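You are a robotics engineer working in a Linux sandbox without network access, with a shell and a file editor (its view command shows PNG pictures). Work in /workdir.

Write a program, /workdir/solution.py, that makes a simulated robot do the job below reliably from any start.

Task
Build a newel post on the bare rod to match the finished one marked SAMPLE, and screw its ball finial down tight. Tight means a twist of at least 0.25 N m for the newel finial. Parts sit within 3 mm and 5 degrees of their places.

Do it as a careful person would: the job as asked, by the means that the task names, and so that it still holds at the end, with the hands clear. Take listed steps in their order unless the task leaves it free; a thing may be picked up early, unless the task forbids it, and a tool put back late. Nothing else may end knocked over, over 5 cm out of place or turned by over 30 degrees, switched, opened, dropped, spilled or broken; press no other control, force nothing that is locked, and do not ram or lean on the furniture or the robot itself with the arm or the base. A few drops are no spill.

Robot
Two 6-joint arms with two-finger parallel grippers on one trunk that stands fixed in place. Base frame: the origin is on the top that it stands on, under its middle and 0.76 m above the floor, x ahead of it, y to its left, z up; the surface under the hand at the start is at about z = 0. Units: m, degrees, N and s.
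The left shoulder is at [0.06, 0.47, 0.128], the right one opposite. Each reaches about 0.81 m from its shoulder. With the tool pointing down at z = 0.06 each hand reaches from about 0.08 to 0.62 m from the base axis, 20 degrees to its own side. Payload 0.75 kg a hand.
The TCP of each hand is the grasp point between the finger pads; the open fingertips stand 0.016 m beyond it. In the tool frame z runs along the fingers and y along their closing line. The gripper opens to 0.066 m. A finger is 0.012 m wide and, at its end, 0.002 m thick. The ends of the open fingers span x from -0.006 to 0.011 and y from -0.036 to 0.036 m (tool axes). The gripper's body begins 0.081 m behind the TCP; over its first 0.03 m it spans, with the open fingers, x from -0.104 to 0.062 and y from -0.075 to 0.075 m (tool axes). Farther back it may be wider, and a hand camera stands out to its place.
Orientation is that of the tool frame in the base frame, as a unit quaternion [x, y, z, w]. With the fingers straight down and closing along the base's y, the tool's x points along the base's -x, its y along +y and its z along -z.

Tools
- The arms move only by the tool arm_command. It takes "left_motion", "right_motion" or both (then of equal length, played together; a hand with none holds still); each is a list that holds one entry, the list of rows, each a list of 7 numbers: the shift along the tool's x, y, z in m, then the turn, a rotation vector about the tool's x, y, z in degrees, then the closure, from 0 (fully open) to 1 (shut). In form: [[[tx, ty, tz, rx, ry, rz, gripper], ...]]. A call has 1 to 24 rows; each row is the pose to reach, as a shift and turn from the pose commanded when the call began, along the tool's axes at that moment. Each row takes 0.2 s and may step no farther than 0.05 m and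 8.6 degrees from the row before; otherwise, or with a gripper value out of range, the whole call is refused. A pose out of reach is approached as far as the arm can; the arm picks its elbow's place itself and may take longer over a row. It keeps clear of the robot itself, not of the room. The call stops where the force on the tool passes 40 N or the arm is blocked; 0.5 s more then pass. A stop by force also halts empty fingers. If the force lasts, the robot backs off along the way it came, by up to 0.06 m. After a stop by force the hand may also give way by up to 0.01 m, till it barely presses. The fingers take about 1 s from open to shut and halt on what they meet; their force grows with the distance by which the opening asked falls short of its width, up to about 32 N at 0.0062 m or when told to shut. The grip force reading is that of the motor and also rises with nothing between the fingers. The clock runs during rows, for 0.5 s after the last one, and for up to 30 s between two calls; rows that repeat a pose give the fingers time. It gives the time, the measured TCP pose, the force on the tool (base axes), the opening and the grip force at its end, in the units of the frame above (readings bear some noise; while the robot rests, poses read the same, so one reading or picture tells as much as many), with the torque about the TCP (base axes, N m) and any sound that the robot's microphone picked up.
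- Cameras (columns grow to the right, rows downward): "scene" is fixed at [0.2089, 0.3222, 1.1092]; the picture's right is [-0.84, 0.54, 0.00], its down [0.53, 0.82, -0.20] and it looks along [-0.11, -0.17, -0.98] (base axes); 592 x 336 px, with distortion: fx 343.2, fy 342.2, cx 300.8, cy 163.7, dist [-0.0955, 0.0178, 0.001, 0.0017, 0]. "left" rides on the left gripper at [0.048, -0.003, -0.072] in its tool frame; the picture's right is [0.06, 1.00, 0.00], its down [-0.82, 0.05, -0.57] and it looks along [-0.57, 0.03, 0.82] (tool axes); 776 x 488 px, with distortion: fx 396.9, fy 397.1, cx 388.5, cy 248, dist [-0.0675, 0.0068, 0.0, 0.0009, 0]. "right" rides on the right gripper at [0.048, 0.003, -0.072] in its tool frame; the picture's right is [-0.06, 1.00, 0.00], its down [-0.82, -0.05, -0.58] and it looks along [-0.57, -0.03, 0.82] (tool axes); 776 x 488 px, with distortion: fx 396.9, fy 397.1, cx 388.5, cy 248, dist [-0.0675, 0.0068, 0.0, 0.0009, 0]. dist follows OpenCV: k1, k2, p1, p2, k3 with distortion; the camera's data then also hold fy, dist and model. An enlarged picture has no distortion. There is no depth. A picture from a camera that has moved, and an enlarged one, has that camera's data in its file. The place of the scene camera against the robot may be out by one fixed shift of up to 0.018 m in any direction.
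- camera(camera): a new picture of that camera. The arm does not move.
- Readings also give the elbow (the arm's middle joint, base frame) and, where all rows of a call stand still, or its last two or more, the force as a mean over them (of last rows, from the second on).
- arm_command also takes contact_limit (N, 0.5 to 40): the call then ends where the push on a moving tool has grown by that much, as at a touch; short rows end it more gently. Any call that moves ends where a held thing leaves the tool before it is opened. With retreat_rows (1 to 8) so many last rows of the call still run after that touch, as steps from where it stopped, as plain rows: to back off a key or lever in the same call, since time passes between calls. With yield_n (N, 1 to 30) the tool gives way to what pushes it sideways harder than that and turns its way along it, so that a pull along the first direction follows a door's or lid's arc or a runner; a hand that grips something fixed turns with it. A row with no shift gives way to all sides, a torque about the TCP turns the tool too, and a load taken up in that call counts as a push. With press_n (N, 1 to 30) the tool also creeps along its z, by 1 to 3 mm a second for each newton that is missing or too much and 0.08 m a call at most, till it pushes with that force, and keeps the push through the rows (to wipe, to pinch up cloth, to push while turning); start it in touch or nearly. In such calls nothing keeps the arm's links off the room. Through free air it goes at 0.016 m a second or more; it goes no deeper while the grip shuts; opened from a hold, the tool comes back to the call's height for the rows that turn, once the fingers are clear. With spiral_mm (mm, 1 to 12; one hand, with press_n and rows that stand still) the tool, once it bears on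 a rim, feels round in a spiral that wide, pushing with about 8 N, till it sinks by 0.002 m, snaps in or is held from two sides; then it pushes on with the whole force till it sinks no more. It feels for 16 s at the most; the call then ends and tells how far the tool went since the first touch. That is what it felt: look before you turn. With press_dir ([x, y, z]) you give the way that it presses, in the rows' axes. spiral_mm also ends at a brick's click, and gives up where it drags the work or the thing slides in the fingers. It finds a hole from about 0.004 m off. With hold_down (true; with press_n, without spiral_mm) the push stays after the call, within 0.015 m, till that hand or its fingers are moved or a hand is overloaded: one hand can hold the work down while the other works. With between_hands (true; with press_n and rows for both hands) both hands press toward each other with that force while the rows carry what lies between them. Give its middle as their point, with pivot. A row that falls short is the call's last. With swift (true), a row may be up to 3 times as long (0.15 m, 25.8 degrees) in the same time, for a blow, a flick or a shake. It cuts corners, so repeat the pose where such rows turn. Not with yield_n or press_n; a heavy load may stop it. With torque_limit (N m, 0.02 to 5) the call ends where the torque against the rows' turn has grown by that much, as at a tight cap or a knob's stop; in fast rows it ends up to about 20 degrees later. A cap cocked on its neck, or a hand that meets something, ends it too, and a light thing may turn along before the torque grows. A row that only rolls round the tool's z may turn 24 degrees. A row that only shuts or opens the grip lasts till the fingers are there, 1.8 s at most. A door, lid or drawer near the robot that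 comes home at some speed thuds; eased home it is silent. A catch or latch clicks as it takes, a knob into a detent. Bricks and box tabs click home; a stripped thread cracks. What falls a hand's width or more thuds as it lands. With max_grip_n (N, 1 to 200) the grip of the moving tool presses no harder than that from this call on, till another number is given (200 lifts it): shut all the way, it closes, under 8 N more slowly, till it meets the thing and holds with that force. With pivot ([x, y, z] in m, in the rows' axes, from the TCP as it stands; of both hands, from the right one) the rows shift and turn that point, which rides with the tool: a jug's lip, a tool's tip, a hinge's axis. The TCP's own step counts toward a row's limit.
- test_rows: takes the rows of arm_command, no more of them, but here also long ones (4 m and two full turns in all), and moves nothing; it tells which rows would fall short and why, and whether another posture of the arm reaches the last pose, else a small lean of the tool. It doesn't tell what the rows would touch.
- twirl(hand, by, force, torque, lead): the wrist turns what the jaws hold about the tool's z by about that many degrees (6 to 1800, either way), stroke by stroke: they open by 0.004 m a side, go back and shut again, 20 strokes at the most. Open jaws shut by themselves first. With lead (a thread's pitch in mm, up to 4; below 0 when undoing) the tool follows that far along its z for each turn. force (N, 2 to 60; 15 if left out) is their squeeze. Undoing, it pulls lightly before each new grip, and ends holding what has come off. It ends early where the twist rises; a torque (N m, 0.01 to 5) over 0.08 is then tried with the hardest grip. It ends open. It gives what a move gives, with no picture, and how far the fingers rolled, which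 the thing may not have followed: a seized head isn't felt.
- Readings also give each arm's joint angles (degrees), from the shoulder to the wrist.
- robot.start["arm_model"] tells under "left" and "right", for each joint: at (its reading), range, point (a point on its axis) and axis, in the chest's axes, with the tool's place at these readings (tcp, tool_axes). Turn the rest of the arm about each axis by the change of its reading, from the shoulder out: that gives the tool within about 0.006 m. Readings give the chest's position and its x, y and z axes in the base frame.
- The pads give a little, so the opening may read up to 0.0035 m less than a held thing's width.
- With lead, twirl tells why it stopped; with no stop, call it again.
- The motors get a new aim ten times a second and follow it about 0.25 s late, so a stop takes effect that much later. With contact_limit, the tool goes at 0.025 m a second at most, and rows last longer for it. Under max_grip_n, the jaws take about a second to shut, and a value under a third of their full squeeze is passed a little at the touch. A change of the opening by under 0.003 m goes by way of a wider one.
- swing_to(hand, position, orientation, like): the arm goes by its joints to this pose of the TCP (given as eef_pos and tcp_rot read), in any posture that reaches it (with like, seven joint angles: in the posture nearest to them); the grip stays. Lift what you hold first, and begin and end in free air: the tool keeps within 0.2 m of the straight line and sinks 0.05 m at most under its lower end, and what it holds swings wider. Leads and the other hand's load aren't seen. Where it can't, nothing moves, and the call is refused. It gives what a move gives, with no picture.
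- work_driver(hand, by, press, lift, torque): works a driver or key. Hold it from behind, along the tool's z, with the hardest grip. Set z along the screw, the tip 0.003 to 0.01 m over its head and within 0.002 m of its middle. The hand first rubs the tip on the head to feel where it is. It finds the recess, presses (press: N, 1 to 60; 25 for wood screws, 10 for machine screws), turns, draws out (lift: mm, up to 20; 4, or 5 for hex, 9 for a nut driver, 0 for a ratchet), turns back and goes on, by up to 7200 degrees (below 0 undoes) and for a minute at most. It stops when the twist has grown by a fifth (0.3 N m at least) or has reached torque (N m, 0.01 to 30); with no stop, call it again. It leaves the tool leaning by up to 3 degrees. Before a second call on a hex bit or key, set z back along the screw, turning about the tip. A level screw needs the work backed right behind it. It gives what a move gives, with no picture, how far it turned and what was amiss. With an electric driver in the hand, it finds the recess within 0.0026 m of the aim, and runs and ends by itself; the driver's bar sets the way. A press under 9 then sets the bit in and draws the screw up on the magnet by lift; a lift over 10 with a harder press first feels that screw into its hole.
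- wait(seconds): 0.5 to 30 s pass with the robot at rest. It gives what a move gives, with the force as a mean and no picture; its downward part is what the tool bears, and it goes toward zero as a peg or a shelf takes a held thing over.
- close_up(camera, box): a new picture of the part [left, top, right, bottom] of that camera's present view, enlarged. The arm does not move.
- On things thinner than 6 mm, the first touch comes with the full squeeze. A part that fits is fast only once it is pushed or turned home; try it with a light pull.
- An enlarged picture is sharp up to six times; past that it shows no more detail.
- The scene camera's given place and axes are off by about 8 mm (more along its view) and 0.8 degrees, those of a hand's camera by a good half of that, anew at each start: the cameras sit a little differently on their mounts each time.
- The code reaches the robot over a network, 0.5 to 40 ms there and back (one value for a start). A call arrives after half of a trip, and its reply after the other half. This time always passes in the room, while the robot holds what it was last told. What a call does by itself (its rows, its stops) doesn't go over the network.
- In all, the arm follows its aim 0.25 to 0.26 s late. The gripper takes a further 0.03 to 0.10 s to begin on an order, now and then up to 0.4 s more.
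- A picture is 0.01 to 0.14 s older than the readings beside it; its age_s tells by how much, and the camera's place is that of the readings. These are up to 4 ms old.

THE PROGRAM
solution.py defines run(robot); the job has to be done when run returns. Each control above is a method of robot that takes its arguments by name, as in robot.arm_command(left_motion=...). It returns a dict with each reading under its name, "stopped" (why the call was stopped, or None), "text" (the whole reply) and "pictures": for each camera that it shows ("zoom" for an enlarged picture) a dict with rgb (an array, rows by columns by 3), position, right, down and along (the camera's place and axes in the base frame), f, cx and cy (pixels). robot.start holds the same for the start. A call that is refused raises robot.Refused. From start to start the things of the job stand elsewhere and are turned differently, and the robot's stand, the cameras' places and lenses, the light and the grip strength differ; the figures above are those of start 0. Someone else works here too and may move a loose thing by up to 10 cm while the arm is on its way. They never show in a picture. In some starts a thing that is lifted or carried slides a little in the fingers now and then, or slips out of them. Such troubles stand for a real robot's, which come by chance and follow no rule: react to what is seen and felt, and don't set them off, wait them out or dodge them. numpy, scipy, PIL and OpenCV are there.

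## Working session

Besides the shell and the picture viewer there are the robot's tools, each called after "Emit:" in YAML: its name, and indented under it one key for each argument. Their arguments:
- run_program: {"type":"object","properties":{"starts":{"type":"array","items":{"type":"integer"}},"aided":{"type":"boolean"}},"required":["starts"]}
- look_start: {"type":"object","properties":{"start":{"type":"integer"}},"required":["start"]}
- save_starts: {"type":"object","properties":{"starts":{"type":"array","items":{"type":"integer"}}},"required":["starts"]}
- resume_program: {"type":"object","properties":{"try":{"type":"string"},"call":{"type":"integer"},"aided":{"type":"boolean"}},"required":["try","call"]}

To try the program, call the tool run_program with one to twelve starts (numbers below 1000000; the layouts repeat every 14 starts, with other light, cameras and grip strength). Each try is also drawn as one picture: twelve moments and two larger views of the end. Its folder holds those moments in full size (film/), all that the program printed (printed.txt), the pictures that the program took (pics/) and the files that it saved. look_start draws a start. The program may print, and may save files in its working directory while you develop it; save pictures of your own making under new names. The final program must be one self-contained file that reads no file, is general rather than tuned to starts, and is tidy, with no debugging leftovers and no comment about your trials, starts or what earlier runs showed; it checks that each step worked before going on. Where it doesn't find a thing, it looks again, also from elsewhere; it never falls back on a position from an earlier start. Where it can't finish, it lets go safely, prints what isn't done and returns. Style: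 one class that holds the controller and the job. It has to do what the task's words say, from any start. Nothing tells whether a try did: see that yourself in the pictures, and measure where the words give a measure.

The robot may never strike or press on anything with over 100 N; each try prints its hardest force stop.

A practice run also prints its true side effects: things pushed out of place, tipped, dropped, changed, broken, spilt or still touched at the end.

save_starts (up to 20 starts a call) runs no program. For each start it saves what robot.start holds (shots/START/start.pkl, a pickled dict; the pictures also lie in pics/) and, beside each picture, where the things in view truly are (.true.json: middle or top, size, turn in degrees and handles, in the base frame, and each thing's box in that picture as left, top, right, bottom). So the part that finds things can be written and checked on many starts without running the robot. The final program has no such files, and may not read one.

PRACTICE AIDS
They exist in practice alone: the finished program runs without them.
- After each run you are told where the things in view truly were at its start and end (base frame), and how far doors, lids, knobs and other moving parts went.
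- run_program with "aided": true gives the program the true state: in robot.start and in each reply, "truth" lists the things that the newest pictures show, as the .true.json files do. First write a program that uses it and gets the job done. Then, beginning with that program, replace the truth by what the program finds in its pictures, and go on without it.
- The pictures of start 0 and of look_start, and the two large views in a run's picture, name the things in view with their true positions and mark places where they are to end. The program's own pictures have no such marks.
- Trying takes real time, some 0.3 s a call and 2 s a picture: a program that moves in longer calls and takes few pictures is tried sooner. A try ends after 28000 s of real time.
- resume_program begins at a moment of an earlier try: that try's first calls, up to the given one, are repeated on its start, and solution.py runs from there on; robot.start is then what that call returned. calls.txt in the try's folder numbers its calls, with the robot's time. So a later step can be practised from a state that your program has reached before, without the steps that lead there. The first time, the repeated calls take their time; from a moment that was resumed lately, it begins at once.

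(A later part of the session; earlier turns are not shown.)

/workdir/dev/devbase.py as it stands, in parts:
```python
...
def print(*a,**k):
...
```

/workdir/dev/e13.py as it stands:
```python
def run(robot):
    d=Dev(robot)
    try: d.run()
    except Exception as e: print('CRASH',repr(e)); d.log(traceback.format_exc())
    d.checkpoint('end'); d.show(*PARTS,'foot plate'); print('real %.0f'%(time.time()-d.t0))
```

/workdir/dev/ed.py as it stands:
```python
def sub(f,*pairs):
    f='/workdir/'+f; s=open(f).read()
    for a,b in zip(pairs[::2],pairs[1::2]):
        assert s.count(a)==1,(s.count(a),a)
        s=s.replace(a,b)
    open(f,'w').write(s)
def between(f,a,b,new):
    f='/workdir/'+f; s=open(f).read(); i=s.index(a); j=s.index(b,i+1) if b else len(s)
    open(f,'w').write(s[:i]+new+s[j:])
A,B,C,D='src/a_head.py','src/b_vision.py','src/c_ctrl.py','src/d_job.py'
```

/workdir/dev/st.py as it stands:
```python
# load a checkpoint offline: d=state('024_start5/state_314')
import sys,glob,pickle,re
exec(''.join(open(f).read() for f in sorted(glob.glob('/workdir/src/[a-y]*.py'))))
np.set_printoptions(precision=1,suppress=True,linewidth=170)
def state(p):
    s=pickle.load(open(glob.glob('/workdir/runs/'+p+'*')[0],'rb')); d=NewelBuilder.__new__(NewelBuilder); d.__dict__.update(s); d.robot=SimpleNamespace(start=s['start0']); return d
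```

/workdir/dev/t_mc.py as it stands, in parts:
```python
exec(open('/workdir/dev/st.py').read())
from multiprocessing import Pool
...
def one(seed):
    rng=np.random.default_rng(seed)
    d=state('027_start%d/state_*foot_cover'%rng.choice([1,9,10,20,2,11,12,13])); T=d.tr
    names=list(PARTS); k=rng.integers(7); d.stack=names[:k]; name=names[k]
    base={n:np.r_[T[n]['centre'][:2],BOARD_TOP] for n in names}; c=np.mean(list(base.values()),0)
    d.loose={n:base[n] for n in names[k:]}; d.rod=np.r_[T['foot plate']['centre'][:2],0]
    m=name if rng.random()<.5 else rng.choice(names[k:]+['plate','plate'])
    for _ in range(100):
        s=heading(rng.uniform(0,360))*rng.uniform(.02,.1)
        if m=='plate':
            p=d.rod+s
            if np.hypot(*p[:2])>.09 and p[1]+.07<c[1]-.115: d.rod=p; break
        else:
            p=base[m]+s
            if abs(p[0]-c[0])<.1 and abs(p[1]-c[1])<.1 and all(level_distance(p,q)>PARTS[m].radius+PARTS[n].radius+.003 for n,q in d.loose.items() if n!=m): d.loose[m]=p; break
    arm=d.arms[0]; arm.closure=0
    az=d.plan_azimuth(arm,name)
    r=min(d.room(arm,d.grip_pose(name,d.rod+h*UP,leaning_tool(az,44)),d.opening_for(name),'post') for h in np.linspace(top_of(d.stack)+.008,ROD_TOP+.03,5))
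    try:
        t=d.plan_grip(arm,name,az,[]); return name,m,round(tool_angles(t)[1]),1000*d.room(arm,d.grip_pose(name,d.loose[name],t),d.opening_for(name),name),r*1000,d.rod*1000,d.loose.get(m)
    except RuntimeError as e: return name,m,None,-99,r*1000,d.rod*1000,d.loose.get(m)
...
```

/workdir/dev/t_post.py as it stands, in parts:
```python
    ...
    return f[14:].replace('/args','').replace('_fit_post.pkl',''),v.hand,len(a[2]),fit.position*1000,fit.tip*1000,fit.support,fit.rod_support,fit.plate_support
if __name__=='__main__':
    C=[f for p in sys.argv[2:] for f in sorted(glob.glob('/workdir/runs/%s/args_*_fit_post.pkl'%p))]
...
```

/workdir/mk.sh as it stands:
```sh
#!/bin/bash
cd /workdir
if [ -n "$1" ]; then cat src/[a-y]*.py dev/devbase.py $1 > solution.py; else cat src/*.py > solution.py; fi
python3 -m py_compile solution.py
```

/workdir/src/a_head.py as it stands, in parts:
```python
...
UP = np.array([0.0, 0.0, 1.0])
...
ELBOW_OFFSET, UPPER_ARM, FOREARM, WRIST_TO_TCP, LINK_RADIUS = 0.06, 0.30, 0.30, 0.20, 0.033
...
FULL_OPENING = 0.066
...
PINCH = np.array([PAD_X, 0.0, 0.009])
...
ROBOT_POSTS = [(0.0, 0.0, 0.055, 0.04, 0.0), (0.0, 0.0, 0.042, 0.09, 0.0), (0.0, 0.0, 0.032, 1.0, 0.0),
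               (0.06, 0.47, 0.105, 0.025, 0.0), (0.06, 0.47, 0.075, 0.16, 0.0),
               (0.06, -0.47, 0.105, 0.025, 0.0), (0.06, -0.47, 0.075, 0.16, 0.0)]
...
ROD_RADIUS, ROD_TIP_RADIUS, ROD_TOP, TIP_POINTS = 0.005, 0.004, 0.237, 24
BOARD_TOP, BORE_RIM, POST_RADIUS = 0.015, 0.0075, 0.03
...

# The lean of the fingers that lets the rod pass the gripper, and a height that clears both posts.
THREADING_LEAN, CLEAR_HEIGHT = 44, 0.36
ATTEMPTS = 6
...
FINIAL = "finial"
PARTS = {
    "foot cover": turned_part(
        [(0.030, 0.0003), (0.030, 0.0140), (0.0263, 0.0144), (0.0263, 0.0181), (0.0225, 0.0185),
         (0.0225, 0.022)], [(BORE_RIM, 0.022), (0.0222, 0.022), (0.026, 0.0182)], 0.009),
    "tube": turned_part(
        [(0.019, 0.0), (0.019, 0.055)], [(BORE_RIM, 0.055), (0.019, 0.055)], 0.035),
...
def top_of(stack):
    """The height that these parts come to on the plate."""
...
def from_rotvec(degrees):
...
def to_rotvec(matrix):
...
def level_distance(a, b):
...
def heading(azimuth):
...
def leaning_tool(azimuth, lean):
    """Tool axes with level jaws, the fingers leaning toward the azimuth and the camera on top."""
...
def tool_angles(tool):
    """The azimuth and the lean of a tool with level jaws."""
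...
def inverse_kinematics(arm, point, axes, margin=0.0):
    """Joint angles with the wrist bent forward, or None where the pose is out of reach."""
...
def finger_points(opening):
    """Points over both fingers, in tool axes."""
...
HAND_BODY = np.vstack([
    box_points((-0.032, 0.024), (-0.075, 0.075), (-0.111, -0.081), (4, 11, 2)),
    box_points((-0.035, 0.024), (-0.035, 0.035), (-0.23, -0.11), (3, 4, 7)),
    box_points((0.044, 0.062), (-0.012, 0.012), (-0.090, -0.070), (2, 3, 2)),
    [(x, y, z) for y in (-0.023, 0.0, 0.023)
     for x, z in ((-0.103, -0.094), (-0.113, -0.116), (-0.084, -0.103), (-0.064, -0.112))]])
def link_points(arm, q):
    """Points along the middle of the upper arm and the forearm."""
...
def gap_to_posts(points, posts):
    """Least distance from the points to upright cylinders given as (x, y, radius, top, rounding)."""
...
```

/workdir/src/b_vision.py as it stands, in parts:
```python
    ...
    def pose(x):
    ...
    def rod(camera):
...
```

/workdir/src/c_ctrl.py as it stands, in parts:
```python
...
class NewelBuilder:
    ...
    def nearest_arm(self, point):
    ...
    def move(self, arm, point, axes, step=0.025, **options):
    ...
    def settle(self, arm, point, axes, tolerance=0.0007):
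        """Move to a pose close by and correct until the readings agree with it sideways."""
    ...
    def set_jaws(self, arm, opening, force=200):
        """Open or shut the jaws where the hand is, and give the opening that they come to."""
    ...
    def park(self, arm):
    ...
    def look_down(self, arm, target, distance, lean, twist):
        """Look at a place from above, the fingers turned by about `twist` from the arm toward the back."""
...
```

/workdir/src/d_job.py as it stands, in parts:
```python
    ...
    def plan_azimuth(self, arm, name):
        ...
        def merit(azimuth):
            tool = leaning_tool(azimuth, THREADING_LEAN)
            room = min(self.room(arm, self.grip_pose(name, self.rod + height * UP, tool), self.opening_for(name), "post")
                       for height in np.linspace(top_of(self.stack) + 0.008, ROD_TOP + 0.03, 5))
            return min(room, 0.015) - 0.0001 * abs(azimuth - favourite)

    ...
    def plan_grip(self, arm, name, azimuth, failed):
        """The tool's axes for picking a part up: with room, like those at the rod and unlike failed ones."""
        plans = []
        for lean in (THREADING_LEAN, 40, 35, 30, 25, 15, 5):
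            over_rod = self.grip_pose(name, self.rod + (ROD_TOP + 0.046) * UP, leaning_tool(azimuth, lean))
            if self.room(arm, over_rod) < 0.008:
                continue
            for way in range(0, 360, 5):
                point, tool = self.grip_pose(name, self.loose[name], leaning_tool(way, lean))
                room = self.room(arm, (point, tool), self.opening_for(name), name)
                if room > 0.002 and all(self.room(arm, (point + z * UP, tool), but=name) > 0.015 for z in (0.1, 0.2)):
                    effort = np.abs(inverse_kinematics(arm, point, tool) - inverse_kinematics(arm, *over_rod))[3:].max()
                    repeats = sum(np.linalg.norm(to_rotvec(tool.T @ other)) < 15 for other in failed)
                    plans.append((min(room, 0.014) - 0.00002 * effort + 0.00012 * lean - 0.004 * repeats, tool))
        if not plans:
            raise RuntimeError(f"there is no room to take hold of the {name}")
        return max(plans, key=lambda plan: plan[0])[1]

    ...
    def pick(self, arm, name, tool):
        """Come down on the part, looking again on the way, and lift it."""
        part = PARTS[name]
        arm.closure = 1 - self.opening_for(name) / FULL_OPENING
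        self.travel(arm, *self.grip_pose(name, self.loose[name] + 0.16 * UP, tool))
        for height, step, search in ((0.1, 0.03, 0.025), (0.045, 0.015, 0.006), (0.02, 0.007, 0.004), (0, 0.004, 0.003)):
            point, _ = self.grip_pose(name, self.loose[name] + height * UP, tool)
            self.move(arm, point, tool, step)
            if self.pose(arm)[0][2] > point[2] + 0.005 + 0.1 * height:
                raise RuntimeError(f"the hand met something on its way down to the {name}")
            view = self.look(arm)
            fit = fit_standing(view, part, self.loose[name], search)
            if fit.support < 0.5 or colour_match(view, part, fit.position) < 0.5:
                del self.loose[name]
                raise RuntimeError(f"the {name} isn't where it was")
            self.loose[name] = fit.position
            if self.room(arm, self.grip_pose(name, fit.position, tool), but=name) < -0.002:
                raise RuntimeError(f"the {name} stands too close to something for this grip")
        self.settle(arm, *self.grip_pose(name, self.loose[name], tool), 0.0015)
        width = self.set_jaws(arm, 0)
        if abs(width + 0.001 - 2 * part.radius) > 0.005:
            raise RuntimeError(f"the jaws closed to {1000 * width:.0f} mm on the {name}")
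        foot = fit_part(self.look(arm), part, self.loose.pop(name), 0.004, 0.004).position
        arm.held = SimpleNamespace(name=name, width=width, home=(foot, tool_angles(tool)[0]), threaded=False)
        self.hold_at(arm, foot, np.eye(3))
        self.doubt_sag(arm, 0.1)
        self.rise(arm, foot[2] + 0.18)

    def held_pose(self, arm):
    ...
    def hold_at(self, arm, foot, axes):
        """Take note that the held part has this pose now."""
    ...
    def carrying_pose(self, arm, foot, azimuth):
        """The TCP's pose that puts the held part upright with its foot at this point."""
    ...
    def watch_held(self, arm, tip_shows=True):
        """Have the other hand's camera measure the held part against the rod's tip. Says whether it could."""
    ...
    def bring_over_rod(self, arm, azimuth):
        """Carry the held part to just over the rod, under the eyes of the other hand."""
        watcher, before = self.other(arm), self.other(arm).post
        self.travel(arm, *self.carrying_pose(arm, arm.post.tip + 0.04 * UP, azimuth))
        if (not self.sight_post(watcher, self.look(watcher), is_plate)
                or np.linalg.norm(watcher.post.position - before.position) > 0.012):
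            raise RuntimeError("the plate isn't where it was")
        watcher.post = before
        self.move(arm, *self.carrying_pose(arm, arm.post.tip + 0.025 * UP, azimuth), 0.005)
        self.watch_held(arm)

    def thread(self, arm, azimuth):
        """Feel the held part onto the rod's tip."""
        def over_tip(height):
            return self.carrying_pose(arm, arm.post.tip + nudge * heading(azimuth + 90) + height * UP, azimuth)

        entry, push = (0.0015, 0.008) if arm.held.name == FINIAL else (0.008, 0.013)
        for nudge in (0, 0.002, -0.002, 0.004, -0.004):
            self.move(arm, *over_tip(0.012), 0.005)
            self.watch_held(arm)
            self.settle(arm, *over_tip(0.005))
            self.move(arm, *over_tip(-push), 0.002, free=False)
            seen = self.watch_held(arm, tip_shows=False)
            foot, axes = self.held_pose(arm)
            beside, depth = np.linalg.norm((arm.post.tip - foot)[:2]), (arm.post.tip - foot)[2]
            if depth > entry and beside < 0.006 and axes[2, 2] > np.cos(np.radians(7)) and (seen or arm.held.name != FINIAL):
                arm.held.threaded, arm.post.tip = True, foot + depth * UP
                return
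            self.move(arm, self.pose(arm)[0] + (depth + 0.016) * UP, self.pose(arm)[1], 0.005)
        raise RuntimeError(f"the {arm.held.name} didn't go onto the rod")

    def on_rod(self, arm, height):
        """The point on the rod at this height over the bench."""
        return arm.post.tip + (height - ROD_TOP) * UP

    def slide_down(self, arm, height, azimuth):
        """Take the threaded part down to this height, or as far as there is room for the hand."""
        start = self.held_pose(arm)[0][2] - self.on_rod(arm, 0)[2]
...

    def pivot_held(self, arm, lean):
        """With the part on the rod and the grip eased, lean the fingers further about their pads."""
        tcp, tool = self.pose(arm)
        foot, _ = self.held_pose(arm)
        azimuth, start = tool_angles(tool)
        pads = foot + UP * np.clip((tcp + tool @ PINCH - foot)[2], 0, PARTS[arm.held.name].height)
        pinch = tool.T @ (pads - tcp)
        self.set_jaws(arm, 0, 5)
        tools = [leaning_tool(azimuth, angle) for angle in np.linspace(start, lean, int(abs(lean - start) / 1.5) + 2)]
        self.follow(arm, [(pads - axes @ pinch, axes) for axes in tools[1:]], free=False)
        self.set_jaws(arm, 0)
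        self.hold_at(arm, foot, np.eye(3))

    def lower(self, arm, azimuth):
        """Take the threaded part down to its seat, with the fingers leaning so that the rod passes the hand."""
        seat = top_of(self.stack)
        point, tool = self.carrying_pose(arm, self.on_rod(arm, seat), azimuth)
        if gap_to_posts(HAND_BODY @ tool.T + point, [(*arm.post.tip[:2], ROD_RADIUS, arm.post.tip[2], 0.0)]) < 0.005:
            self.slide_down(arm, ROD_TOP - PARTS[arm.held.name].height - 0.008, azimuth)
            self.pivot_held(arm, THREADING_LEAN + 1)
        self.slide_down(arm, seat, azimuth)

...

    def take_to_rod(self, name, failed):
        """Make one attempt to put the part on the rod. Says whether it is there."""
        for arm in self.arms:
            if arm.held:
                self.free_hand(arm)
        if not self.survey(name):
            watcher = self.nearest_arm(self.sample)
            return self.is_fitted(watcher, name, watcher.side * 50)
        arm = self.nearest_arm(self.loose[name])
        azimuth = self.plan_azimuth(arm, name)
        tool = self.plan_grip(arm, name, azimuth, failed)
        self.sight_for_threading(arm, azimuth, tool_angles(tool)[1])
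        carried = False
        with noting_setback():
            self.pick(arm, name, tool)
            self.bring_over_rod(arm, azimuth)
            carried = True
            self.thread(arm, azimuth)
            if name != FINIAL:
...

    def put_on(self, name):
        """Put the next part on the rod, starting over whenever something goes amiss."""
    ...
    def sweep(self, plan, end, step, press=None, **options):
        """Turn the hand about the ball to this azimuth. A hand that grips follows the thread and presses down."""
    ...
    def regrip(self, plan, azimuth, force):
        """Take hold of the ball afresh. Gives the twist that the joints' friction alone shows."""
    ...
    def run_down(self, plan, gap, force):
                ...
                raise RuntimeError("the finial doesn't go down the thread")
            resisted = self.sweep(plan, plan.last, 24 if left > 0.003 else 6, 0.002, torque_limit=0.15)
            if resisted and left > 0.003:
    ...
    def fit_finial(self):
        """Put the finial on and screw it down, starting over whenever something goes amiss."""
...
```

```bash
cd /workdir && cat > /tmp/e.py <<'EOF'
exec(open('/workdir/dev/ed.py').read())
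sub(D,'''np.linspace(top_of(self.stack) + 0.008, ROD_TOP + 0.03, 5))''','''np.linspace(top_of(self.stack) + 0.008, ROD_TOP + HOVER + 0.008, 5))''',
'self.rod + (ROD_TOP + 0.046) * UP','self.rod + (ROD_TOP + HOVER + 0.005) * UP',
'arm.post.tip + 0.04 * UP, azimuth','arm.post.tip + HOVER * UP, azimuth',
'''            self.move(arm, point, tool, step)
            if self.pose''','''            self.move(arm, point, tool, step, **({"contact_limit": 20} if height < 0.1 else {}))
            if self.pose''')
sub(A,'''# The lean of the fingers that lets the rod pass the gripper, and a height that clears both posts.
THREADING_LEAN, CLEAR_HEIGHT = 44, 0.36''','''# The lean of the fingers that lets the rod pass the gripper, how high over the rod a part arrives,
# and a height that clears both posts.
THREADING_LEAN, HOVER, CLEAR_HEIGHT = 44, 0.04, 0.36''')
between(D,'    def thread(','    def on_rod(','''    def thread(self, arm, azimuth):
        """Feel the held part onto the rod's tip."""
        def over_tip(height):
            return self.carrying_pose(arm, arm.post.tip + nudge * heading(azimuth + 90) + height * UP, azimuth)

        is_finial = arm.held.name == FINIAL
        entry, pushes = (0.0015, (0.008, 0.012)) if is_finial else (0.008, (0.013, 0.02))
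        for nudge in (0, 0.002, -0.002, 0.004, -0.004):
            self.move(arm, *over_tip(0.012), 0.005)
            self.watch_held(arm)
            self.settle(arm, *over_tip(0.005))
            for push in pushes:
                self.move(arm, *over_tip(-push), 0.002, free=False)
                seen = self.watch_held(arm, tip_shows=False)
                foot, axes = self.held_pose(arm)
                depth = arm.post.tip[2] - foot[2]
                in_line = level_distance(arm.post.tip, foot) < 0.006 and axes[2, 2] > np.cos(np.radians(7))
                if in_line and depth > entry and (seen or not is_finial):
                    arm.held.threaded, arm.post.tip = True, foot + depth * UP
                    return
                if not in_line or depth < entry - 0.006:
                    break
            self.move(arm, self.pose(arm)[0] + (depth + 0.016) * UP, self.pose(arm)[1], 0.005)
        raise RuntimeError(f"the {arm.held.name} didn't go onto the rod")

''')
sub(D,'''        self.set_jaws(arm, 0)
        self.hold_at(arm, foot, np.eye(3))

    def lower''','''        self.set_jaws(arm, 0)
        self.hold_at(arm, foot, from_rotvec(-BORE_PLAY * np.cross(UP, heading(azimuth)) * np.sign(lean - start)))

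    def lower''','self.pivot_held(arm, THREADING_LEAN + 1)','self.pivot_held(arm, THREADING_LEAN + 1 + BORE_PLAY)')
EOF
python3 /tmp/e.py; python3 - <<'EOF'
exec(open('/workdir/src/a_head.py').read())
a,b=leaning_tool(30,20),leaning_tool(30,40)
print(to_rotvec(b@a.T),np.cross(UP,heading(30)))
EOF
grep -h -B3 -A8 "pivot_held>set_jaws.*200" runs/02[3-7]*/dev.log | grep -E "lower |pivot_held " | cut -c1-120 | head -40
```

```text
[ 1.00000000e+01 -1.73205081e+01 -5.07199213e-16] [-0.5        0.8660254  0.       ]
86 lower l t 164.4 p [154.1 -33.5 231.7] az -135 lean 30.9 F [7.0, -14.3, 8.2] Mz -0.16 w 58.3 33.0  
88 lower>pivot_held l t 168.3 p [155.5 -31.9 229.8] az -136 lean 44.7 F [7.4, -12.8, 3.1] Mz -0.24 w 58.9 7.0  
90 lower l t 171.6 p [155.2 -31.8 199.7] az -135 lean 45.2 F [1.2, -1.1, 5.3] Mz -0.23 w 57.9 30.4  
91 lower l t 173.8 p [154.8 -32.5 167.4] az -136 lean 44.9 F [0.7, 3.1, 8.1] Mz -0.26 w 57.9 30.5  
92 lower l t 175.9 p [155.1 -32.2 133.2] az -136 lean 44.9 F [1.0, 2.7, 8.1] Mz -0.31 w 57.9 30.3  
93 lower l t 178.1 p [155.1 -32.2  98.1] az -136 lean 44.9 F [0.8, 4.0, 8.2] Mz -0.36 w 57.9 30.5  
94 lower l t 180.2 p [154.8 -32.4  63.3] az -136 lean 44.8 F [0.6, 2.7, 6.5] Mz -0.36 w 57.9 30.7  
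95 lower l t 182.4 p [155.1 -33.1  29.8] az -136 lean 45.1 F [1.2, 2.7, 7.5] Mz -0.35 w 57.9 30.4  
221 lower l t 373.1 p [154.8 -33.1 226.8] az -136 lean 39.7 F [8.9, -17.7, 5.1] Mz -0.19 w 49.5 33.0  
223 lower>pivot_held l t 376.0 p [155.8 -33.4 224.5] az -136 lean 44.9 F [8.2, -15.3, 3.4] Mz -0.25 w 49.9 7.2  
225 lower l t 379.3 p [155.3 -32.9 196.1] az -136 lean 45.2 F [2.0, -0.9, 5.6] Mz -0.28 w 49.4 31.0  
226 lower l t 381.3 p [155.4 -33.1 165.2] az -136 lean 45.1 F [1.2, 0.6, 5.8] Mz -0.25 w 49.4 31.1  
227 lower l t 383.2 p [155.5 -32.8 133.5] az -136 lean 44.9 F [0.8, 1.4, 6.5] Mz -0.32 w 49.4 30.9  
228 lower l t 385.1 p [155.4 -32.9 102.9] az -136 lean 44.8 F [1.8, -0.6, 5.4] Mz -0.28 w 49.4 30.4  
55 lower l t 118.6 p [157.4  -7.9 222.9] az -159 lean 40.5 F [10.8, -19.2, 4.8] Mz -0.15 w 58.6 25.9  
57 lower>pivot_held l t 121.2 p [158.5  -7.2 225.3] az -159 lean 45.1 F [-1.0, -2.8, 3.2] Mz 0.28 w 59.0 7.1  
59 lower l t 124.4 p [158.4  -7.6 196.6] az -159 lean 45.3 F [1.8, -3.3, 4.5] Mz -0.21 w 58.7 25.6  
60 lower l t 126.5 p [158.2  -7.5 163.3] az -159 lean 45.2 F [1.1, -4.3, 4.4] Mz -0.2 w 58.7 25.8  
61 lower l t 128.6 p [158.1  -7.4 129.7] az -159 lean 45.3 F [0.2, -4.0, 5.2] Mz -0.21 w 58.7 25.2  
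62 lower l t 130.8 p [158.   -7.5  97.5] az -159 lean 45.3 F [0.2, -3.5, 5.0] Mz -0.3 w 58.7 25.7  
63 lower l t 132.9 p [157.9  -7.2  64.8] az -159 lean 45.5 F [0.6, -5.0, 4.6] Mz -0.23 w 58.7 26.0  
64 lower l t 135.0 p [157.7  -7.4  33.5] az -159 lean 45.5 F [0.0, -2.3, 3.8] Mz -0.16 w 58.7 25.4  
144 lower l t 247.1 p [156.3  -6.  228.7] az -134 lean 40.7 F [2.0, -3.1, 5.3] Mz -0.16 w 49.5 26.9  
146 lower>pivot_held l t 249.6 p [155.9  -6.  228.4] az -134 lean 44.9 F [7.0, -13.1, 4.2] Mz -0.19 w 50.3 7.1  
148 lower l t 252.8 p [155.6  -6.1 198.5] az -134 lean 45.2 F [0.9, -2.1, 6.7] Mz -0.23 w 49.6 25.3  
149 lower l t 254.7 p [155.7  -5.7 166.6] az -134 lean 45.4 F [1.3, -2.2, 4.5] Mz -0.21 w 49.6 25.6  
150 lower l t 256.6 p [155.5  -5.7 134.1] az -134 lean 45.0 F [0.1, -2.1, 5.4] Mz -0.24 w 49.6 25.3  
151 lower l t 258.5 p [155.4  -5.6 102.1] az -134 lean 45.2 F [0.4, -2.2, 5.2] Mz -0.28 w 49.6 25.8  
53 lower l t 110.3 p [165.6 -10.5 223.2] az -123 lean 40.3 F [0.8, 0.0, 6.1] Mz -0.23 w 58.9 31.8  
55 lower>pivot_held l t 112.9 p [165.9 -10.  219.3] az -123 lean 44.4 F [6.6, -11.7, 0.9] Mz -0.3 w 59.3 7.6  
57 lower l t 116.2 p [165.5  -9.7 188.7] az -123 lean 45.0 F [-0.3, 0.7, 6.3] Mz -0.28 w 58.9 30.1  
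58 lower l t 118.3 p [165.7  -9.8 155.7] az -124 lean 44.9 F [0.5, 0.4, 7.0] Mz -0.31 w 58.9 30.3  
59 lower l t 120.4 p [165.5 -10.1 123. ] az -123 lean 44.9 F [-0.5, 3.2, 7.1] Mz -0.24 w 58.9 30.3  
60 lower l t 122.6 p [165.5 -10.2  89.9] az -123 lean 44.7 F [-0.4, 2.6, 6.4] Mz -0.31 w 58.9 30.3  
61 lower l t 124.7 p [165.4 -10.1  56.9] az -124 lean 44.8 F [-1.9, 1.4, 5.7] Mz -0.34 w 58.9 29.8  
62 lower l t 126.8 p [165.4 -10.5  24.6] az -124 lean 44.7 F [-2.5, 5.1, 9.1] Mz -0.43 w 58.9 30.7  
145 lower l t 241.3 p [168.7 -10.3 229. ] az -136 lean 40.8 F [1.3, -3.9, 5.2] Mz -0.23 w 49.6 32.3  
147 lower>pivot_held l t 243.8 p [169.  -10.1 226.6] az -136 lean 44.7 F [7.1, -13.9, 3.0] Mz -0.27 w 50.2 6.6  
149 lower l t 247.1 p [168.6  -9.9 197.9] az -136 lean 45.6 F [-0.2, -0.5, 5.8] Mz -0.31 w 49.4 29.8  
150 lower l t 249.0 p [168.7  -9.8 167.1] az -136 lean 45.5 F [-0.4, -0.3, 6.3] Mz -0.33 w 49.4 29.4  
```

```bash
cd /workdir && cat > /tmp/e.py <<'EOF'
exec(open('/workdir/dev/ed.py').read())
between(D,'    def pivot_held(','    def lower(','''    def pivot_held(self, arm, lean):
        """With the part on the rod and the grip eased, lean the fingers further about their pads.

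        The pads drag the part along until it binds on the rod, so they go a little past the mark and come back.
        """
        tcp, tool = self.pose(arm)
        foot, _ = self.held_pose(arm)
        azimuth, start = tool_angles(tool)
        pads = foot + UP * np.clip((tcp + tool @ PINCH - foot)[2], 0, PARTS[arm.held.name].height)
        pinch = tool.T @ (pads - tcp)
        self.set_jaws(arm, 0, 5)
        tools = [leaning_tool(azimuth, angle) for angle in np.arange(lean + 3, start, -1.5)[::-1]]
        self.follow(arm, [(pads - axes @ pinch, axes) for axes in tools], free=False)
        self.set_jaws(arm, 0)
        self.move(arm, pads - leaning_tool(azimuth, lean) @ pinch, leaning_tool(azimuth, lean), free=False)
        self.hold_at(arm, foot, np.eye(3))

''')
sub(D,'self.pivot_held(arm, THREADING_LEAN + 1 + BORE_PLAY)','self.pivot_held(arm, THREADING_LEAN + 1)')
EOF
python3 /tmp/e.py; cat > dev/dry.py <<'EOF'
# kinematic dry run with a perfect robot and perfect eyes: shows dead ends of the planning
exec(open('/workdir/dev/st.py').read())
from multiprocessing import Pool
import collections,traceback,io
class Dry(NewelBuilder):
    def joints(s,arm): return arm.q
    def reading(s,arm,name): return np.array(arm.held.width if arm.held else (1-arm.closure)*FULL_OPENING)
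    def follow(s,arm,path,free=True,**o):
        for p in path:
            q=inverse_kinematics(arm,*p)
            if q is None: raise RuntimeError('cannot reach %s in %s'%(np.round(p[0],3),where()))
            if np.abs(q-arm.q).max()>60: s.notes.append('JUMP %s'%where())
            arm.q=q
            body=np.vstack([HAND_BODY,finger_points(.05)])@p[1].T+p[0]
            g=min(gap_to_posts(body,ROBOT_POSTS),gap_to_posts(link_points(arm,q),ROBOT_POSTS[:3])-LINK_RADIUS)
            if g<0.002: s.notes.append('MAST %s'%where())
        if arm.held: s.last_seen[arm.held.name]=path[-1][0]
        return 'torque_limit' in o
    def set_jaws(s,arm,opening,force=200):
        arm.closure=float(np.clip(1-opening/FULL_OPENING,0,1)); return 2*PARTS[s.now].radius-.001
    def look(s,arm): return SimpleNamespace(box=None)
    def look_closely(s,arm,box): return s.look(arm)
    def box_around(s,*a): return None
    def look_over(s,spot,twist): return s.look_down(s.nearest_arm(spot),spot*[1,1,0],.38,40,twist)
    def check_loose(s,v): pass
    def sight_post(s,arm,view,proof):
        arm.post=SimpleNamespace(position=s.rod.copy(),tip=s.rod+ROD_TOP*UP,axes=np.eye(3)); return True
    def watch_tip(s,*a): pass
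    def watch_held(s,*a,**k): return True
    def see_ball(s,*a): pass
    def height_on_rod(s,w,name): return .009 if name==FINIAL and not s.wrung else 0
    def twist(s,p): s.tw+=.06; s.wrung=True; return s.tw
    def run_down(s,plan,gap,force):
        for z in (0,.009):
            s.loose[FINIAL]=s.loose[FINIAL]-z*UP; s.regrip(plan,plan.first,8); s.sweep(plan,plan.last,24,.002); s.set_jaws(plan.arm,.06)
def where(): return '>'.join(f.name for f in traceback.extract_stack() if f.name in vars(NewelBuilder) and f.name not in('follow','move','put_on','take_to_rod'))
find_parts=lambda *a:{}
mask_post=lambda *a:None
fit_standing=fit_part=lambda v,p,g,*a:SimpleNamespace(position=g,support=1)
colour_match=lambda *a:1
def dry(rod,k=0,start=9,loose=None):
    d=state('027_start%d/state_*foot_cover'%start); d.__class__=Dry; d.notes=[]; d.tw=0; d.wrung=False
    names=list(PARTS); d.stack=names[:k]; d.loose={n:np.r_[d.tr[n]['centre'][:2],BOARD_TOP] for n in names[k:]}; d.loose.update(loose or {}); d.last_seen=dict(d.loose); d.rod=np.array(rod)
    for a in d.arms:
        a.offsets=np.zeros(6); a.q=inverse_kinematics(a,np.array([.36,a.shoulder[1],.36]),leaning_tool(180,0)); a.held=None
    out=io.StringIO()
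    with contextlib.redirect_stdout(out):
        try:
            for n in names[k:-1]: d.now=n; d.put_on(n); d.stack.append(n)
            d.now=FINIAL; d.fit_finial()
            for a in d.arms: d.park(a)
        except RuntimeError as e: print('GIVE UP',e)
    return list(collections.Counter(out.getvalue().splitlines()+d.notes).items())
def one(p): return p,dry([*p,0])
if __name__=='__main__':
    G=[(x,y) for x in (.085,.11,.15,.2,.24) for y in (-.125,-.09,-.05,-.01,.015) if np.hypot(x-.145,y+.025)<.12]
    with Pool(2) as P:
        for p,r in P.imap(one,G): print(p,r,flush=True)
EOF
time OMP_NUM_THREADS=1 python3 dev/dry.py 2>&1 | cut -c1-420
```

```text
(0.085, -0.125) []
(0.085, -0.09) []
(0.085, -0.05) []
(0.085, -0.01) []
(0.085, 0.015) []
(0.11, -0.125) []
(0.11, -0.09) []
(0.11, -0.05) []
(0.11, -0.01) []
(0.11, 0.015) []
(0.15, -0.125) []
(0.15, -0.09) []
(0.15, -0.05) []
(0.15, -0.01) []
(0.15, 0.015) []
(0.2, -0.125) []
(0.2, -0.09) []
(0.2, -0.05) []
(0.2, -0.01) []
(0.2, 0.015) []
(0.24, -0.09) []
(0.24, -0.05) []
(0.24, -0.01) []
(0.24, 0.015) []
real	1m43.276s
user	3m16.723s
sys	0m0.163s
```

```bash
cd /workdir && ./mk.sh dev/e13.py && cp solution.py dev/sol_028.py
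```

```text
(no output)
```

Emit:
run_program:
  starts: [2,7,8,11,12,14,15,18,19,21,25,26]
  aided: true

```text
start 2: the program ran to its end; ended at 662 s after 455 calls; force stops 0; side effects: none; picture: runs/028_start2/film.png
truly, at the start (base frame, m): newel foot plate middle [0.133, -0.022, 0.118], turned -90.0 degrees; newel foot cover middle [0.081, 0.135, 0.026], turned -88.0 degrees; newel tube middle [0.147, 0.296, 0.043], turned -88.0 degrees; newel collar middle [0.017, 0.293, 0.023], turned -88.0 degrees; newel urn middle [0.149, 0.211, 0.045], turned -88.0 degrees; newel bead middle [0.067, 0.229, 0.038], turned -88.0 degrees; newel neck ring middle [0.005, 0.173, 0.023], turned -88.0 degrees; newel finial middle [0.161, 0.127, 0.045], turned -88.0 degrees; gear wheel middle [0.512, -0.521, 0.04], turned -90.0 degrees; cement flake middle [0.394, -0.38, 0.002], turned 29.0 degrees; cement flake middle [0.458, -0.39, 0.002], turned 71.0 degrees; cement flake middle [0.448, -0.354, 0.002], turned 48.0 degrees; cement flake middle [0.482, -0.376, 0.002], turned -57.0 degrees; cement flake middle [0.487, -0.335, 0.002], turned 35.0 degrees; wire end middle [0.461, -0.314, 0.001], turned -47.0 degrees; cement flake middle [0.426, -0.3, 0.002], turned 13.0 degrees
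truly, at the end (base frame, m): newel foot plate middle [0.133, -0.022, 0.118], turned -90.0 degrees; newel foot cover middle [0.134, -0.022, 0.021], turned 136.0 degrees; newel tube middle [0.134, -0.022, 0.059], turned -91.0 degrees; newel collar middle [0.134, -0.022, 0.095], turned 110.0 degrees; newel urn middle [0.134, -0.022, 0.133], turned -111.0 degrees; newel bead middle [0.133, -0.022, 0.186], turned -81.0 degrees; newel neck ring middle [0.134, -0.022, 0.217], turned -90.0 degrees; newel finial middle [0.133, -0.022, 0.255], turned -134.0 degrees; ball finial middle [0.317, 0.55, 0.034], turned 151.0 degrees; stained base cover middle [0.394, 0.487, 0.014], turned -32.0 degrees; gear wheel middle [0.512, -0.521, 0.04], turned -90.0 degrees; ball finial middle [0.229, 0.521, 0.031], turned 37.0 degrees; pipe elbow middle [0.391, 0.58, 0.022], turned -106.0 degrees; gate clamp middle [0.374, 0.335, 0.026], turned -6.0 degrees; ball middle [0.428, 0.556, 0.017], turned 0.0 degrees; cement flake middle [0.394, -0.38, 0.002], turned 29.0 degrees
The post is built, and its finial is screwed down with 0.40 N m.
real 1162

start 7: the program ran to its end; ended at 660 s after 439 calls; force stops 0; side effects: none; picture: runs/028_start7/film.png
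truly, at the start (base frame, m): newel foot plate middle [0.156, -0.025, 0.118], turned -99.0 degrees; newel foot cover middle [0.098, 0.123, 0.026], turned -89.0 degrees; newel tube middle [0.164, 0.285, 0.043], turned -89.0 degrees; newel collar middle [0.034, 0.282, 0.023], turned -89.0 degrees; newel urn middle [0.166, 0.2, 0.045], turned -89.0 degrees; newel bead middle [0.084, 0.218, 0.038], turned -89.0 degrees; newel neck ring middle [0.022, 0.161, 0.023], turned -89.0 degrees; newel finial middle [0.179, 0.115, 0.045], turned -89.0 degrees; gear wheel middle [0.512, -0.521, 0.04], turned -90.0 degrees; cement flake middle [0.394, -0.38, 0.002], turned 29.0 degrees; cement flake middle [0.458, -0.39, 0.002], turned 71.0 degrees; cement flake middle [0.448, -0.354, 0.002], turned 48.0 degrees; cement flake middle [0.482, -0.376, 0.002], turned -57.0 degrees; wire end middle [0.461, -0.314, 0.001], turned -47.0 degrees; cement flake middle [0.426, -0.3, 0.002], turned 13.0 degrees; rusty plate middle [0.296, -0.332, 0.002], turned -90.0 degrees
truly, at the end (base frame, m): 
truly, parts that move: pliers handle turns from 0 (shut) to 32 (open) degrees: 0 at the start, 0 to 0 on the way, 0 at the end
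The post is built, and its finial is screwed down with 0.43 N m.
real 1128

start 8: the program ran to its end; ended at 736 s after 475 calls; force stops 0; side effects: none; picture: runs/028_start8/film.png
truly, at the start (base frame, m): newel foot plate middle [0.133, -0.03, 0.118], turned -94.0 degrees; newel foot cover middle [0.077, 0.119, 0.026], turned -89.0 degrees; newel tube middle [0.144, 0.28, 0.043], turned -89.0 degrees; newel collar middle [0.014, 0.277, 0.023], turned -89.0 degrees; newel urn middle [0.146, 0.195, 0.045], turned -89.0 degrees; newel bead middle [0.063, 0.213, 0.038], turned -89.0 degrees; newel neck ring middle [0.001, 0.157, 0.023], turned -89.0 degrees; newel finial middle [0.157, 0.11, 0.045], turned -89.0 degrees; gear wheel middle [0.512, -0.521, 0.04], turned -90.0 degrees; cement flake middle [0.394, -0.38, 0.002], turned 29.0 degrees; cement flake middle [0.458, -0.39, 0.002], turned 71.0 degrees; cement flake middle [0.448, -0.354, 0.002], turned 48.0 degrees; cement flake middle [0.482, -0.376, 0.002], turned -57.0 degrees; cement flake middle [0.487, -0.335, 0.002], turned 35.0 degrees; wire end middle [0.461, -0.314, 0.001], turned -47.0 degrees; cement flake middle [0.426, -0.3, 0.002], turned 13.0 degrees
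truly, at the end (base frame, m): 
Setback: the collar slipped out of the fingers.
Setback: the urn slipped out of the fingers.
The post is built, and its finial is screwed down with 0.40 N m.
real 1240

start 11: the program ran to its end; ended at 686 s after 471 calls; force stops 0; side effects: none; picture: runs/028_start11/film.png
truly, at the start (base frame, m): newel foot plate middle [0.143, -0.031, 0.118], turned -89.0 degrees; newel foot cover middle [0.094, 0.112, 0.026], turned -90.0 degrees; newel tube middle [0.165, 0.271, 0.043], turned -90.0 degrees; newel collar middle [0.035, 0.272, 0.023], turned -90.0 degrees; newel urn middle [0.165, 0.186, 0.045], turned -90.0 degrees; newel bead middle [0.083, 0.207, 0.038], turned -90.0 degrees; newel neck ring middle [0.019, 0.152, 0.023], turned -90.0 degrees; newel finial middle [0.174, 0.101, 0.045], turned -90.0 degrees; gear wheel middle [0.512, -0.521, 0.04], turned -90.0 degrees; cement flake middle [0.394, -0.38, 0.002], turned 29.0 degrees; cement flake middle [0.458, -0.39, 0.002], turned 71.0 degrees; cement flake middle [0.448, -0.354, 0.002], turned 48.0 degrees; cement flake middle [0.482, -0.376, 0.002], turned -57.0 degrees; cement flake middle [0.487, -0.335, 0.002], turned 35.0 degrees; wire end middle [0.461, -0.314, 0.001], turned -47.0 degrees; cement flake middle [0.426, -0.3, 0.002], turned 13.0 degrees
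truly, at the end (base frame, m): 
Setback: the foot cover stuck on the rod.
Setback: the neck ring slipped out of the fingers.
The post is built, and its finial is screwed down with 0.48 N m.
real 1183

start 12: the program ran to its end; ended at 673 s after 448 calls; force stops 0; side effects: none; picture: runs/028_start12/film.png
truly, at the start (base frame, m): newel foot plate middle [0.136, -0.019, 0.118], turned -93.0 degrees; newel foot cover middle [0.087, 0.124, 0.026], turned -88.0 degrees; newel tube middle [0.152, 0.286, 0.043], turned -88.0 degrees; newel collar middle [0.022, 0.282, 0.023], turned -88.0 degrees; newel urn middle [0.155, 0.201, 0.045], turned -88.0 degrees; newel bead middle [0.072, 0.219, 0.038], turned -88.0 degrees; newel neck ring middle [0.011, 0.162, 0.023], turned -88.0 degrees; newel finial middle [0.167, 0.116, 0.045], turned -88.0 degrees; gear wheel middle [0.512, -0.521, 0.04], turned -90.0 degrees; cement flake middle [0.394, -0.38, 0.002], turned 29.0 degrees; cement flake middle [0.458, -0.39, 0.002], turned 71.0 degrees; cement flake middle [0.448, -0.354, 0.002], turned 48.0 degrees; cement flake middle [0.482, -0.376, 0.002], turned -57.0 degrees; gate clamp middle [0.374, 0.335, 0.026], turned -6.0 degrees; clamp nut middle [0.34, 0.317, 0.03], turned -6.0 degrees; cement flake middle [0.487, -0.335, 0.002], turned 35.0 degrees
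truly, at the end (base frame, m): 
The post is built, and its finial is screwed down with 0.39 N m.
real 1193

start 14: the program ran to its end; ended at 697 s after 483 calls; force stops 0; side effects: none; picture: runs/028_start14/film.png
truly, at the start (base frame, m): newel foot plate middle [0.146, -0.022, 0.118], turned -89.0 degrees; newel foot cover middle [0.087, 0.12, 0.026], turned -90.0 degrees; newel tube middle [0.156, 0.28, 0.043], turned -90.0 degrees; newel collar middle [0.026, 0.279, 0.023], turned -90.0 degrees; newel urn middle [0.157, 0.195, 0.045], turned -90.0 degrees; newel bead middle [0.074, 0.214, 0.038], turned -90.0 degrees; newel neck ring middle [0.012, 0.159, 0.023], turned -90.0 degrees; newel finial middle [0.167, 0.11, 0.045], turned -90.0 degrees; gear wheel middle [0.512, -0.521, 0.04], turned -90.0 degrees; cement flake middle [0.394, -0.38, 0.002], turned 29.0 degrees; cement flake middle [0.458, -0.39, 0.002], turned 71.0 degrees; cement flake middle [0.448, -0.354, 0.002], turned 48.0 degrees; cement flake middle [0.482, -0.376, 0.002], turned -57.0 degrees; cement flake middle [0.487, -0.335, 0.002], turned 35.0 degrees; wire end middle [0.461, -0.314, 0.001], turned -47.0 degrees; cement flake middle [0.426, -0.3, 0.002], turned 13.0 degrees
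truly, at the end (base frame, m): 
Setback: the neck ring slipped out of the fingers.
The post is built, and its finial is screwed down with 0.44 N m.
real 1230

start 15: the program ran to its end; ended at 682 s after 454 calls; force stops 0; side effects: none; picture: runs/028_start15/film.png
truly, at the start (base frame, m): newel foot plate middle [0.139, -0.016, 0.118], turned -84.0 degrees; newel foot cover middle [0.09, 0.125, 0.026], turned -90.0 degrees; newel tube middle [0.16, 0.285, 0.043], turned -90.0 degrees; newel collar middle [0.03, 0.285, 0.023], turned -90.0 degrees; newel urn middle [0.16, 0.2, 0.045], turned -90.0 degrees; newel bead middle [0.078, 0.22, 0.038], turned -90.0 degrees; newel neck ring middle [0.015, 0.165, 0.023], turned -90.0 degrees; newel finial middle [0.17, 0.115, 0.045], turned -90.0 degrees; gear wheel middle [0.512, -0.521, 0.04], turned -90.0 degrees; cement flake middle [0.394, -0.38, 0.002], turned 29.0 degrees; cement flake middle [0.458, -0.39, 0.002], turned 71.0 degrees; cement flake middle [0.448, -0.354, 0.002], turned 48.0 degrees; wire end middle [0.461, -0.314, 0.001], turned -47.0 degrees; cement flake middle [0.426, -0.3, 0.002], turned 13.0 degrees; rusty plate middle [0.296, -0.332, 0.002], turned -90.0 degrees; wire offcut middle [0.568, -0.397, 0.016], turned -92.0 degrees
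truly, at the end (base frame, m): 
The post is built, and its finial is screwed down with 0.48 N m.
real 1246

start 18: the program ran to its end; ended at 729 s after 490 calls; force stops 0; side effects: none; picture: runs/028_start18/film.png
truly, at the start (base frame, m): newel foot plate middle [0.132, -0.032, 0.118], turned -88.0 degrees; newel foot cover middle [0.095, 0.136, 0.026], turned -83.0 degrees; newel tube middle [0.143, 0.303, 0.043], turned -83.0 degrees; newel collar middle [0.014, 0.286, 0.023], turned -83.0 degrees; newel urn middle [0.154, 0.219, 0.045], turned -83.0 degrees; newel bead middle [0.07, 0.228, 0.038], turned -83.0 degrees; newel neck ring middle [0.015, 0.166, 0.023], turned -83.0 degrees; newel finial middle [0.175, 0.136, 0.045], turned -83.0 degrees; gear wheel middle [0.512, -0.521, 0.04], turned -90.0 degrees; cement flake middle [0.394, -0.38, 0.002], turned 29.0 degrees; cement flake middle [0.458, -0.39, 0.002], turned 71.0 degrees; cement flake middle [0.448, -0.354, 0.002], turned 48.0 degrees; cement flake middle [0.482, -0.376, 0.002], turned -57.0 degrees; wire end middle [0.461, -0.314, 0.001], turned -47.0 degrees; cement flake middle [0.426, -0.3, 0.002], turned 13.0 degrees; rusty plate middle [0.296, -0.332, 0.002], turned -90.0 degrees
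truly, at the end (base frame, m): newel foot plate middle [0.132, -0.032, 0.118], turned -88.0 degrees; newel foot cover middle [0.132, -0.032, 0.021], turned 135.0 degrees; newel tube middle [0.132, -0.032, 0.059], turned -90.0 degrees; newel collar middle [0.132, -0.032, 0.095], turned 103.0 degrees; newel urn middle [0.133, -0.033, 0.133], turned -103.0 degrees; newel bead middle [0.133, -0.033, 0.186], turned -79.0 degrees; newel neck ring middle [0.133, -0.032, 0.217], turned -90.0 degrees; newel finial middle [0.132, -0.032, 0.255], turned -146.0 degrees; ball finial middle [0.317, 0.55, 0.034], turned 151.0 degrees; ball finial middle [0.229, 0.521, 0.031], turned 37.0 degrees; gear wheel middle [0.512, -0.521, 0.04], turned -90.0 degrees; gate clamp middle [0.374, 0.335, 0.026], turned -6.0 degrees; ball middle [0.428, 0.556, 0.017], turned 0.0 degrees; cement flake middle [0.394, -0.38, 0.002], turned 29.0 degrees; end cap middle [0.444, 0.441, 0.009], turned 0.0 degrees; ribbed ball middle [0.29, 0.641, 0.035], turned 110.0 degrees
truly, parts that move: pliers handle turns from 0 (shut) to 32 (open) degrees: 0 at the start, 0 to 0 on the way, 0 at the end
Setback: the urn slipped out of the fingers.
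Setback: the bead slipped out of the fingers.
The post is built, and its finial is screwed down with 0.44 N m.
real 1261

start 19: the program ran to its end; ended at 668 s after 450 calls; force stops 0; side effects: none; picture: runs/028_start19/film.png
truly, at the start (base frame, m): newel foot plate middle [0.156, -0.011, 0.118], turned -90.0 degrees; newel foot cover middle [0.09, 0.125, 0.026], turned -90.0 degrees; newel tube middle [0.16, 0.285, 0.043], turned -90.0 degrees; newel collar middle [0.03, 0.285, 0.023], turned -90.0 degrees; newel urn middle [0.16, 0.2, 0.045], turned -90.0 degrees; newel bead middle [0.078, 0.22, 0.038], turned -90.0 degrees; newel neck ring middle [0.015, 0.165, 0.023], turned -90.0 degrees; newel finial middle [0.17, 0.115, 0.045], turned -90.0 degrees; gear wheel middle [0.512, -0.521, 0.04], turned -90.0 degrees; cement flake middle [0.394, -0.38, 0.002], turned 29.0 degrees; cement flake middle [0.458, -0.39, 0.002], turned 71.0 degrees; cement flake middle [0.448, -0.354, 0.002], turned 48.0 degrees; cement flake middle [0.482, -0.376, 0.002], turned -57.0 degrees; cement flake middle [0.487, -0.335, 0.002], turned 35.0 degrees; wire end middle [0.461, -0.314, 0.001], turned -47.0 degrees; cement flake middle [0.426, -0.3, 0.002], turned 13.0 degrees
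truly, at the end (base frame, m): 
The post is built, and its finial is screwed down with 0.50 N m.
real 1188

start 21: the program ran to its end; ended at 677 s after 470 calls; force stops 0; side effects: none; picture: runs/028_start21/film.png
truly, at the start (base frame, m): newel foot plate middle [0.156, -0.025, 0.118], turned -99.0 degrees; newel foot cover middle [0.098, 0.123, 0.026], turned -89.0 degrees; newel tube middle [0.164, 0.285, 0.043], turned -89.0 degrees; newel collar middle [0.034, 0.282, 0.023], turned -89.0 degrees; newel urn middle [0.166, 0.2, 0.045], turned -89.0 degrees; newel bead middle [0.084, 0.218, 0.038], turned -89.0 degrees; newel neck ring middle [0.022, 0.161, 0.023], turned -89.0 degrees; newel finial middle [0.179, 0.115, 0.045], turned -89.0 degrees; gear wheel middle [0.512, -0.521, 0.04], turned -90.0 degrees; cement flake middle [0.394, -0.38, 0.002], turned 29.0 degrees; cement flake middle [0.458, -0.39, 0.002], turned 71.0 degrees; cement flake middle [0.448, -0.354, 0.002], turned 48.0 degrees; cement flake middle [0.482, -0.376, 0.002], turned -57.0 degrees; gate clamp middle [0.374, 0.335, 0.026], turned -6.0 degrees; glass clip middle [0.381, 0.454, 0.01], turned -35.0 degrees; stained base cover middle [0.394, 0.487, 0.014], turned -32.0 degrees
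truly, at the end (base frame, m): 
truly, parts that move: pliers handle turns from 0 (shut) to 32 (open) degrees: 0 at the start, 0 to 0 on the way, 0 at the end
Setback: the finial slipped out of the fingers.
The post is built, and its finial is screwed down with 0.41 N m.
real 1169

start 25: the program ran to its end; ended at 796 s after 521 calls; force stops 0; side effects: none; picture: runs/028_start25/film.png
truly, at the start (base frame, m): 
truly, at the end (base frame, m): 
The post is built, and its finial is screwed down with 0.58 N m.
real 1333

start 26: the program ran to its end; ended at 648 s after 440 calls; force stops 0; side effects: none; picture: runs/028_start26/film.png
truly, at the start (base frame, m): newel foot plate middle [0.136, -0.019, 0.118], turned -93.0 degrees; newel foot cover middle [0.087, 0.124, 0.026], turned -88.0 degrees; newel tube middle [0.152, 0.286, 0.043], turned -88.0 degrees; newel collar middle [0.022, 0.282, 0.023], turned -88.0 degrees; newel urn middle [0.155, 0.201, 0.045], turned -88.0 degrees; newel bead middle [0.072, 0.219, 0.038], turned -88.0 degrees; newel neck ring middle [0.011, 0.162, 0.023], turned -88.0 degrees; newel finial middle [0.167, 0.116, 0.045], turned -88.0 degrees; gear wheel middle [0.512, -0.521, 0.04], turned -90.0 degrees; cement flake middle [0.394, -0.38, 0.002], turned 29.0 degrees; cement flake middle [0.458, -0.39, 0.002], turned 71.0 degrees; cement flake middle [0.448, -0.354, 0.002], turned 48.0 degrees; cement flake middle [0.482, -0.376, 0.002], turned -57.0 degrees; cement flake middle [0.487, -0.335, 0.002], turned 35.0 degrees; wire end middle [0.461, -0.314, 0.001], turned -47.0 degrees; cement flake middle [0.426, -0.3, 0.002], turned 13.0 degrees
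truly, at the end (base frame, m): 
The post is built, and its finial is screwed down with 0.46 N m.
real 1153
```

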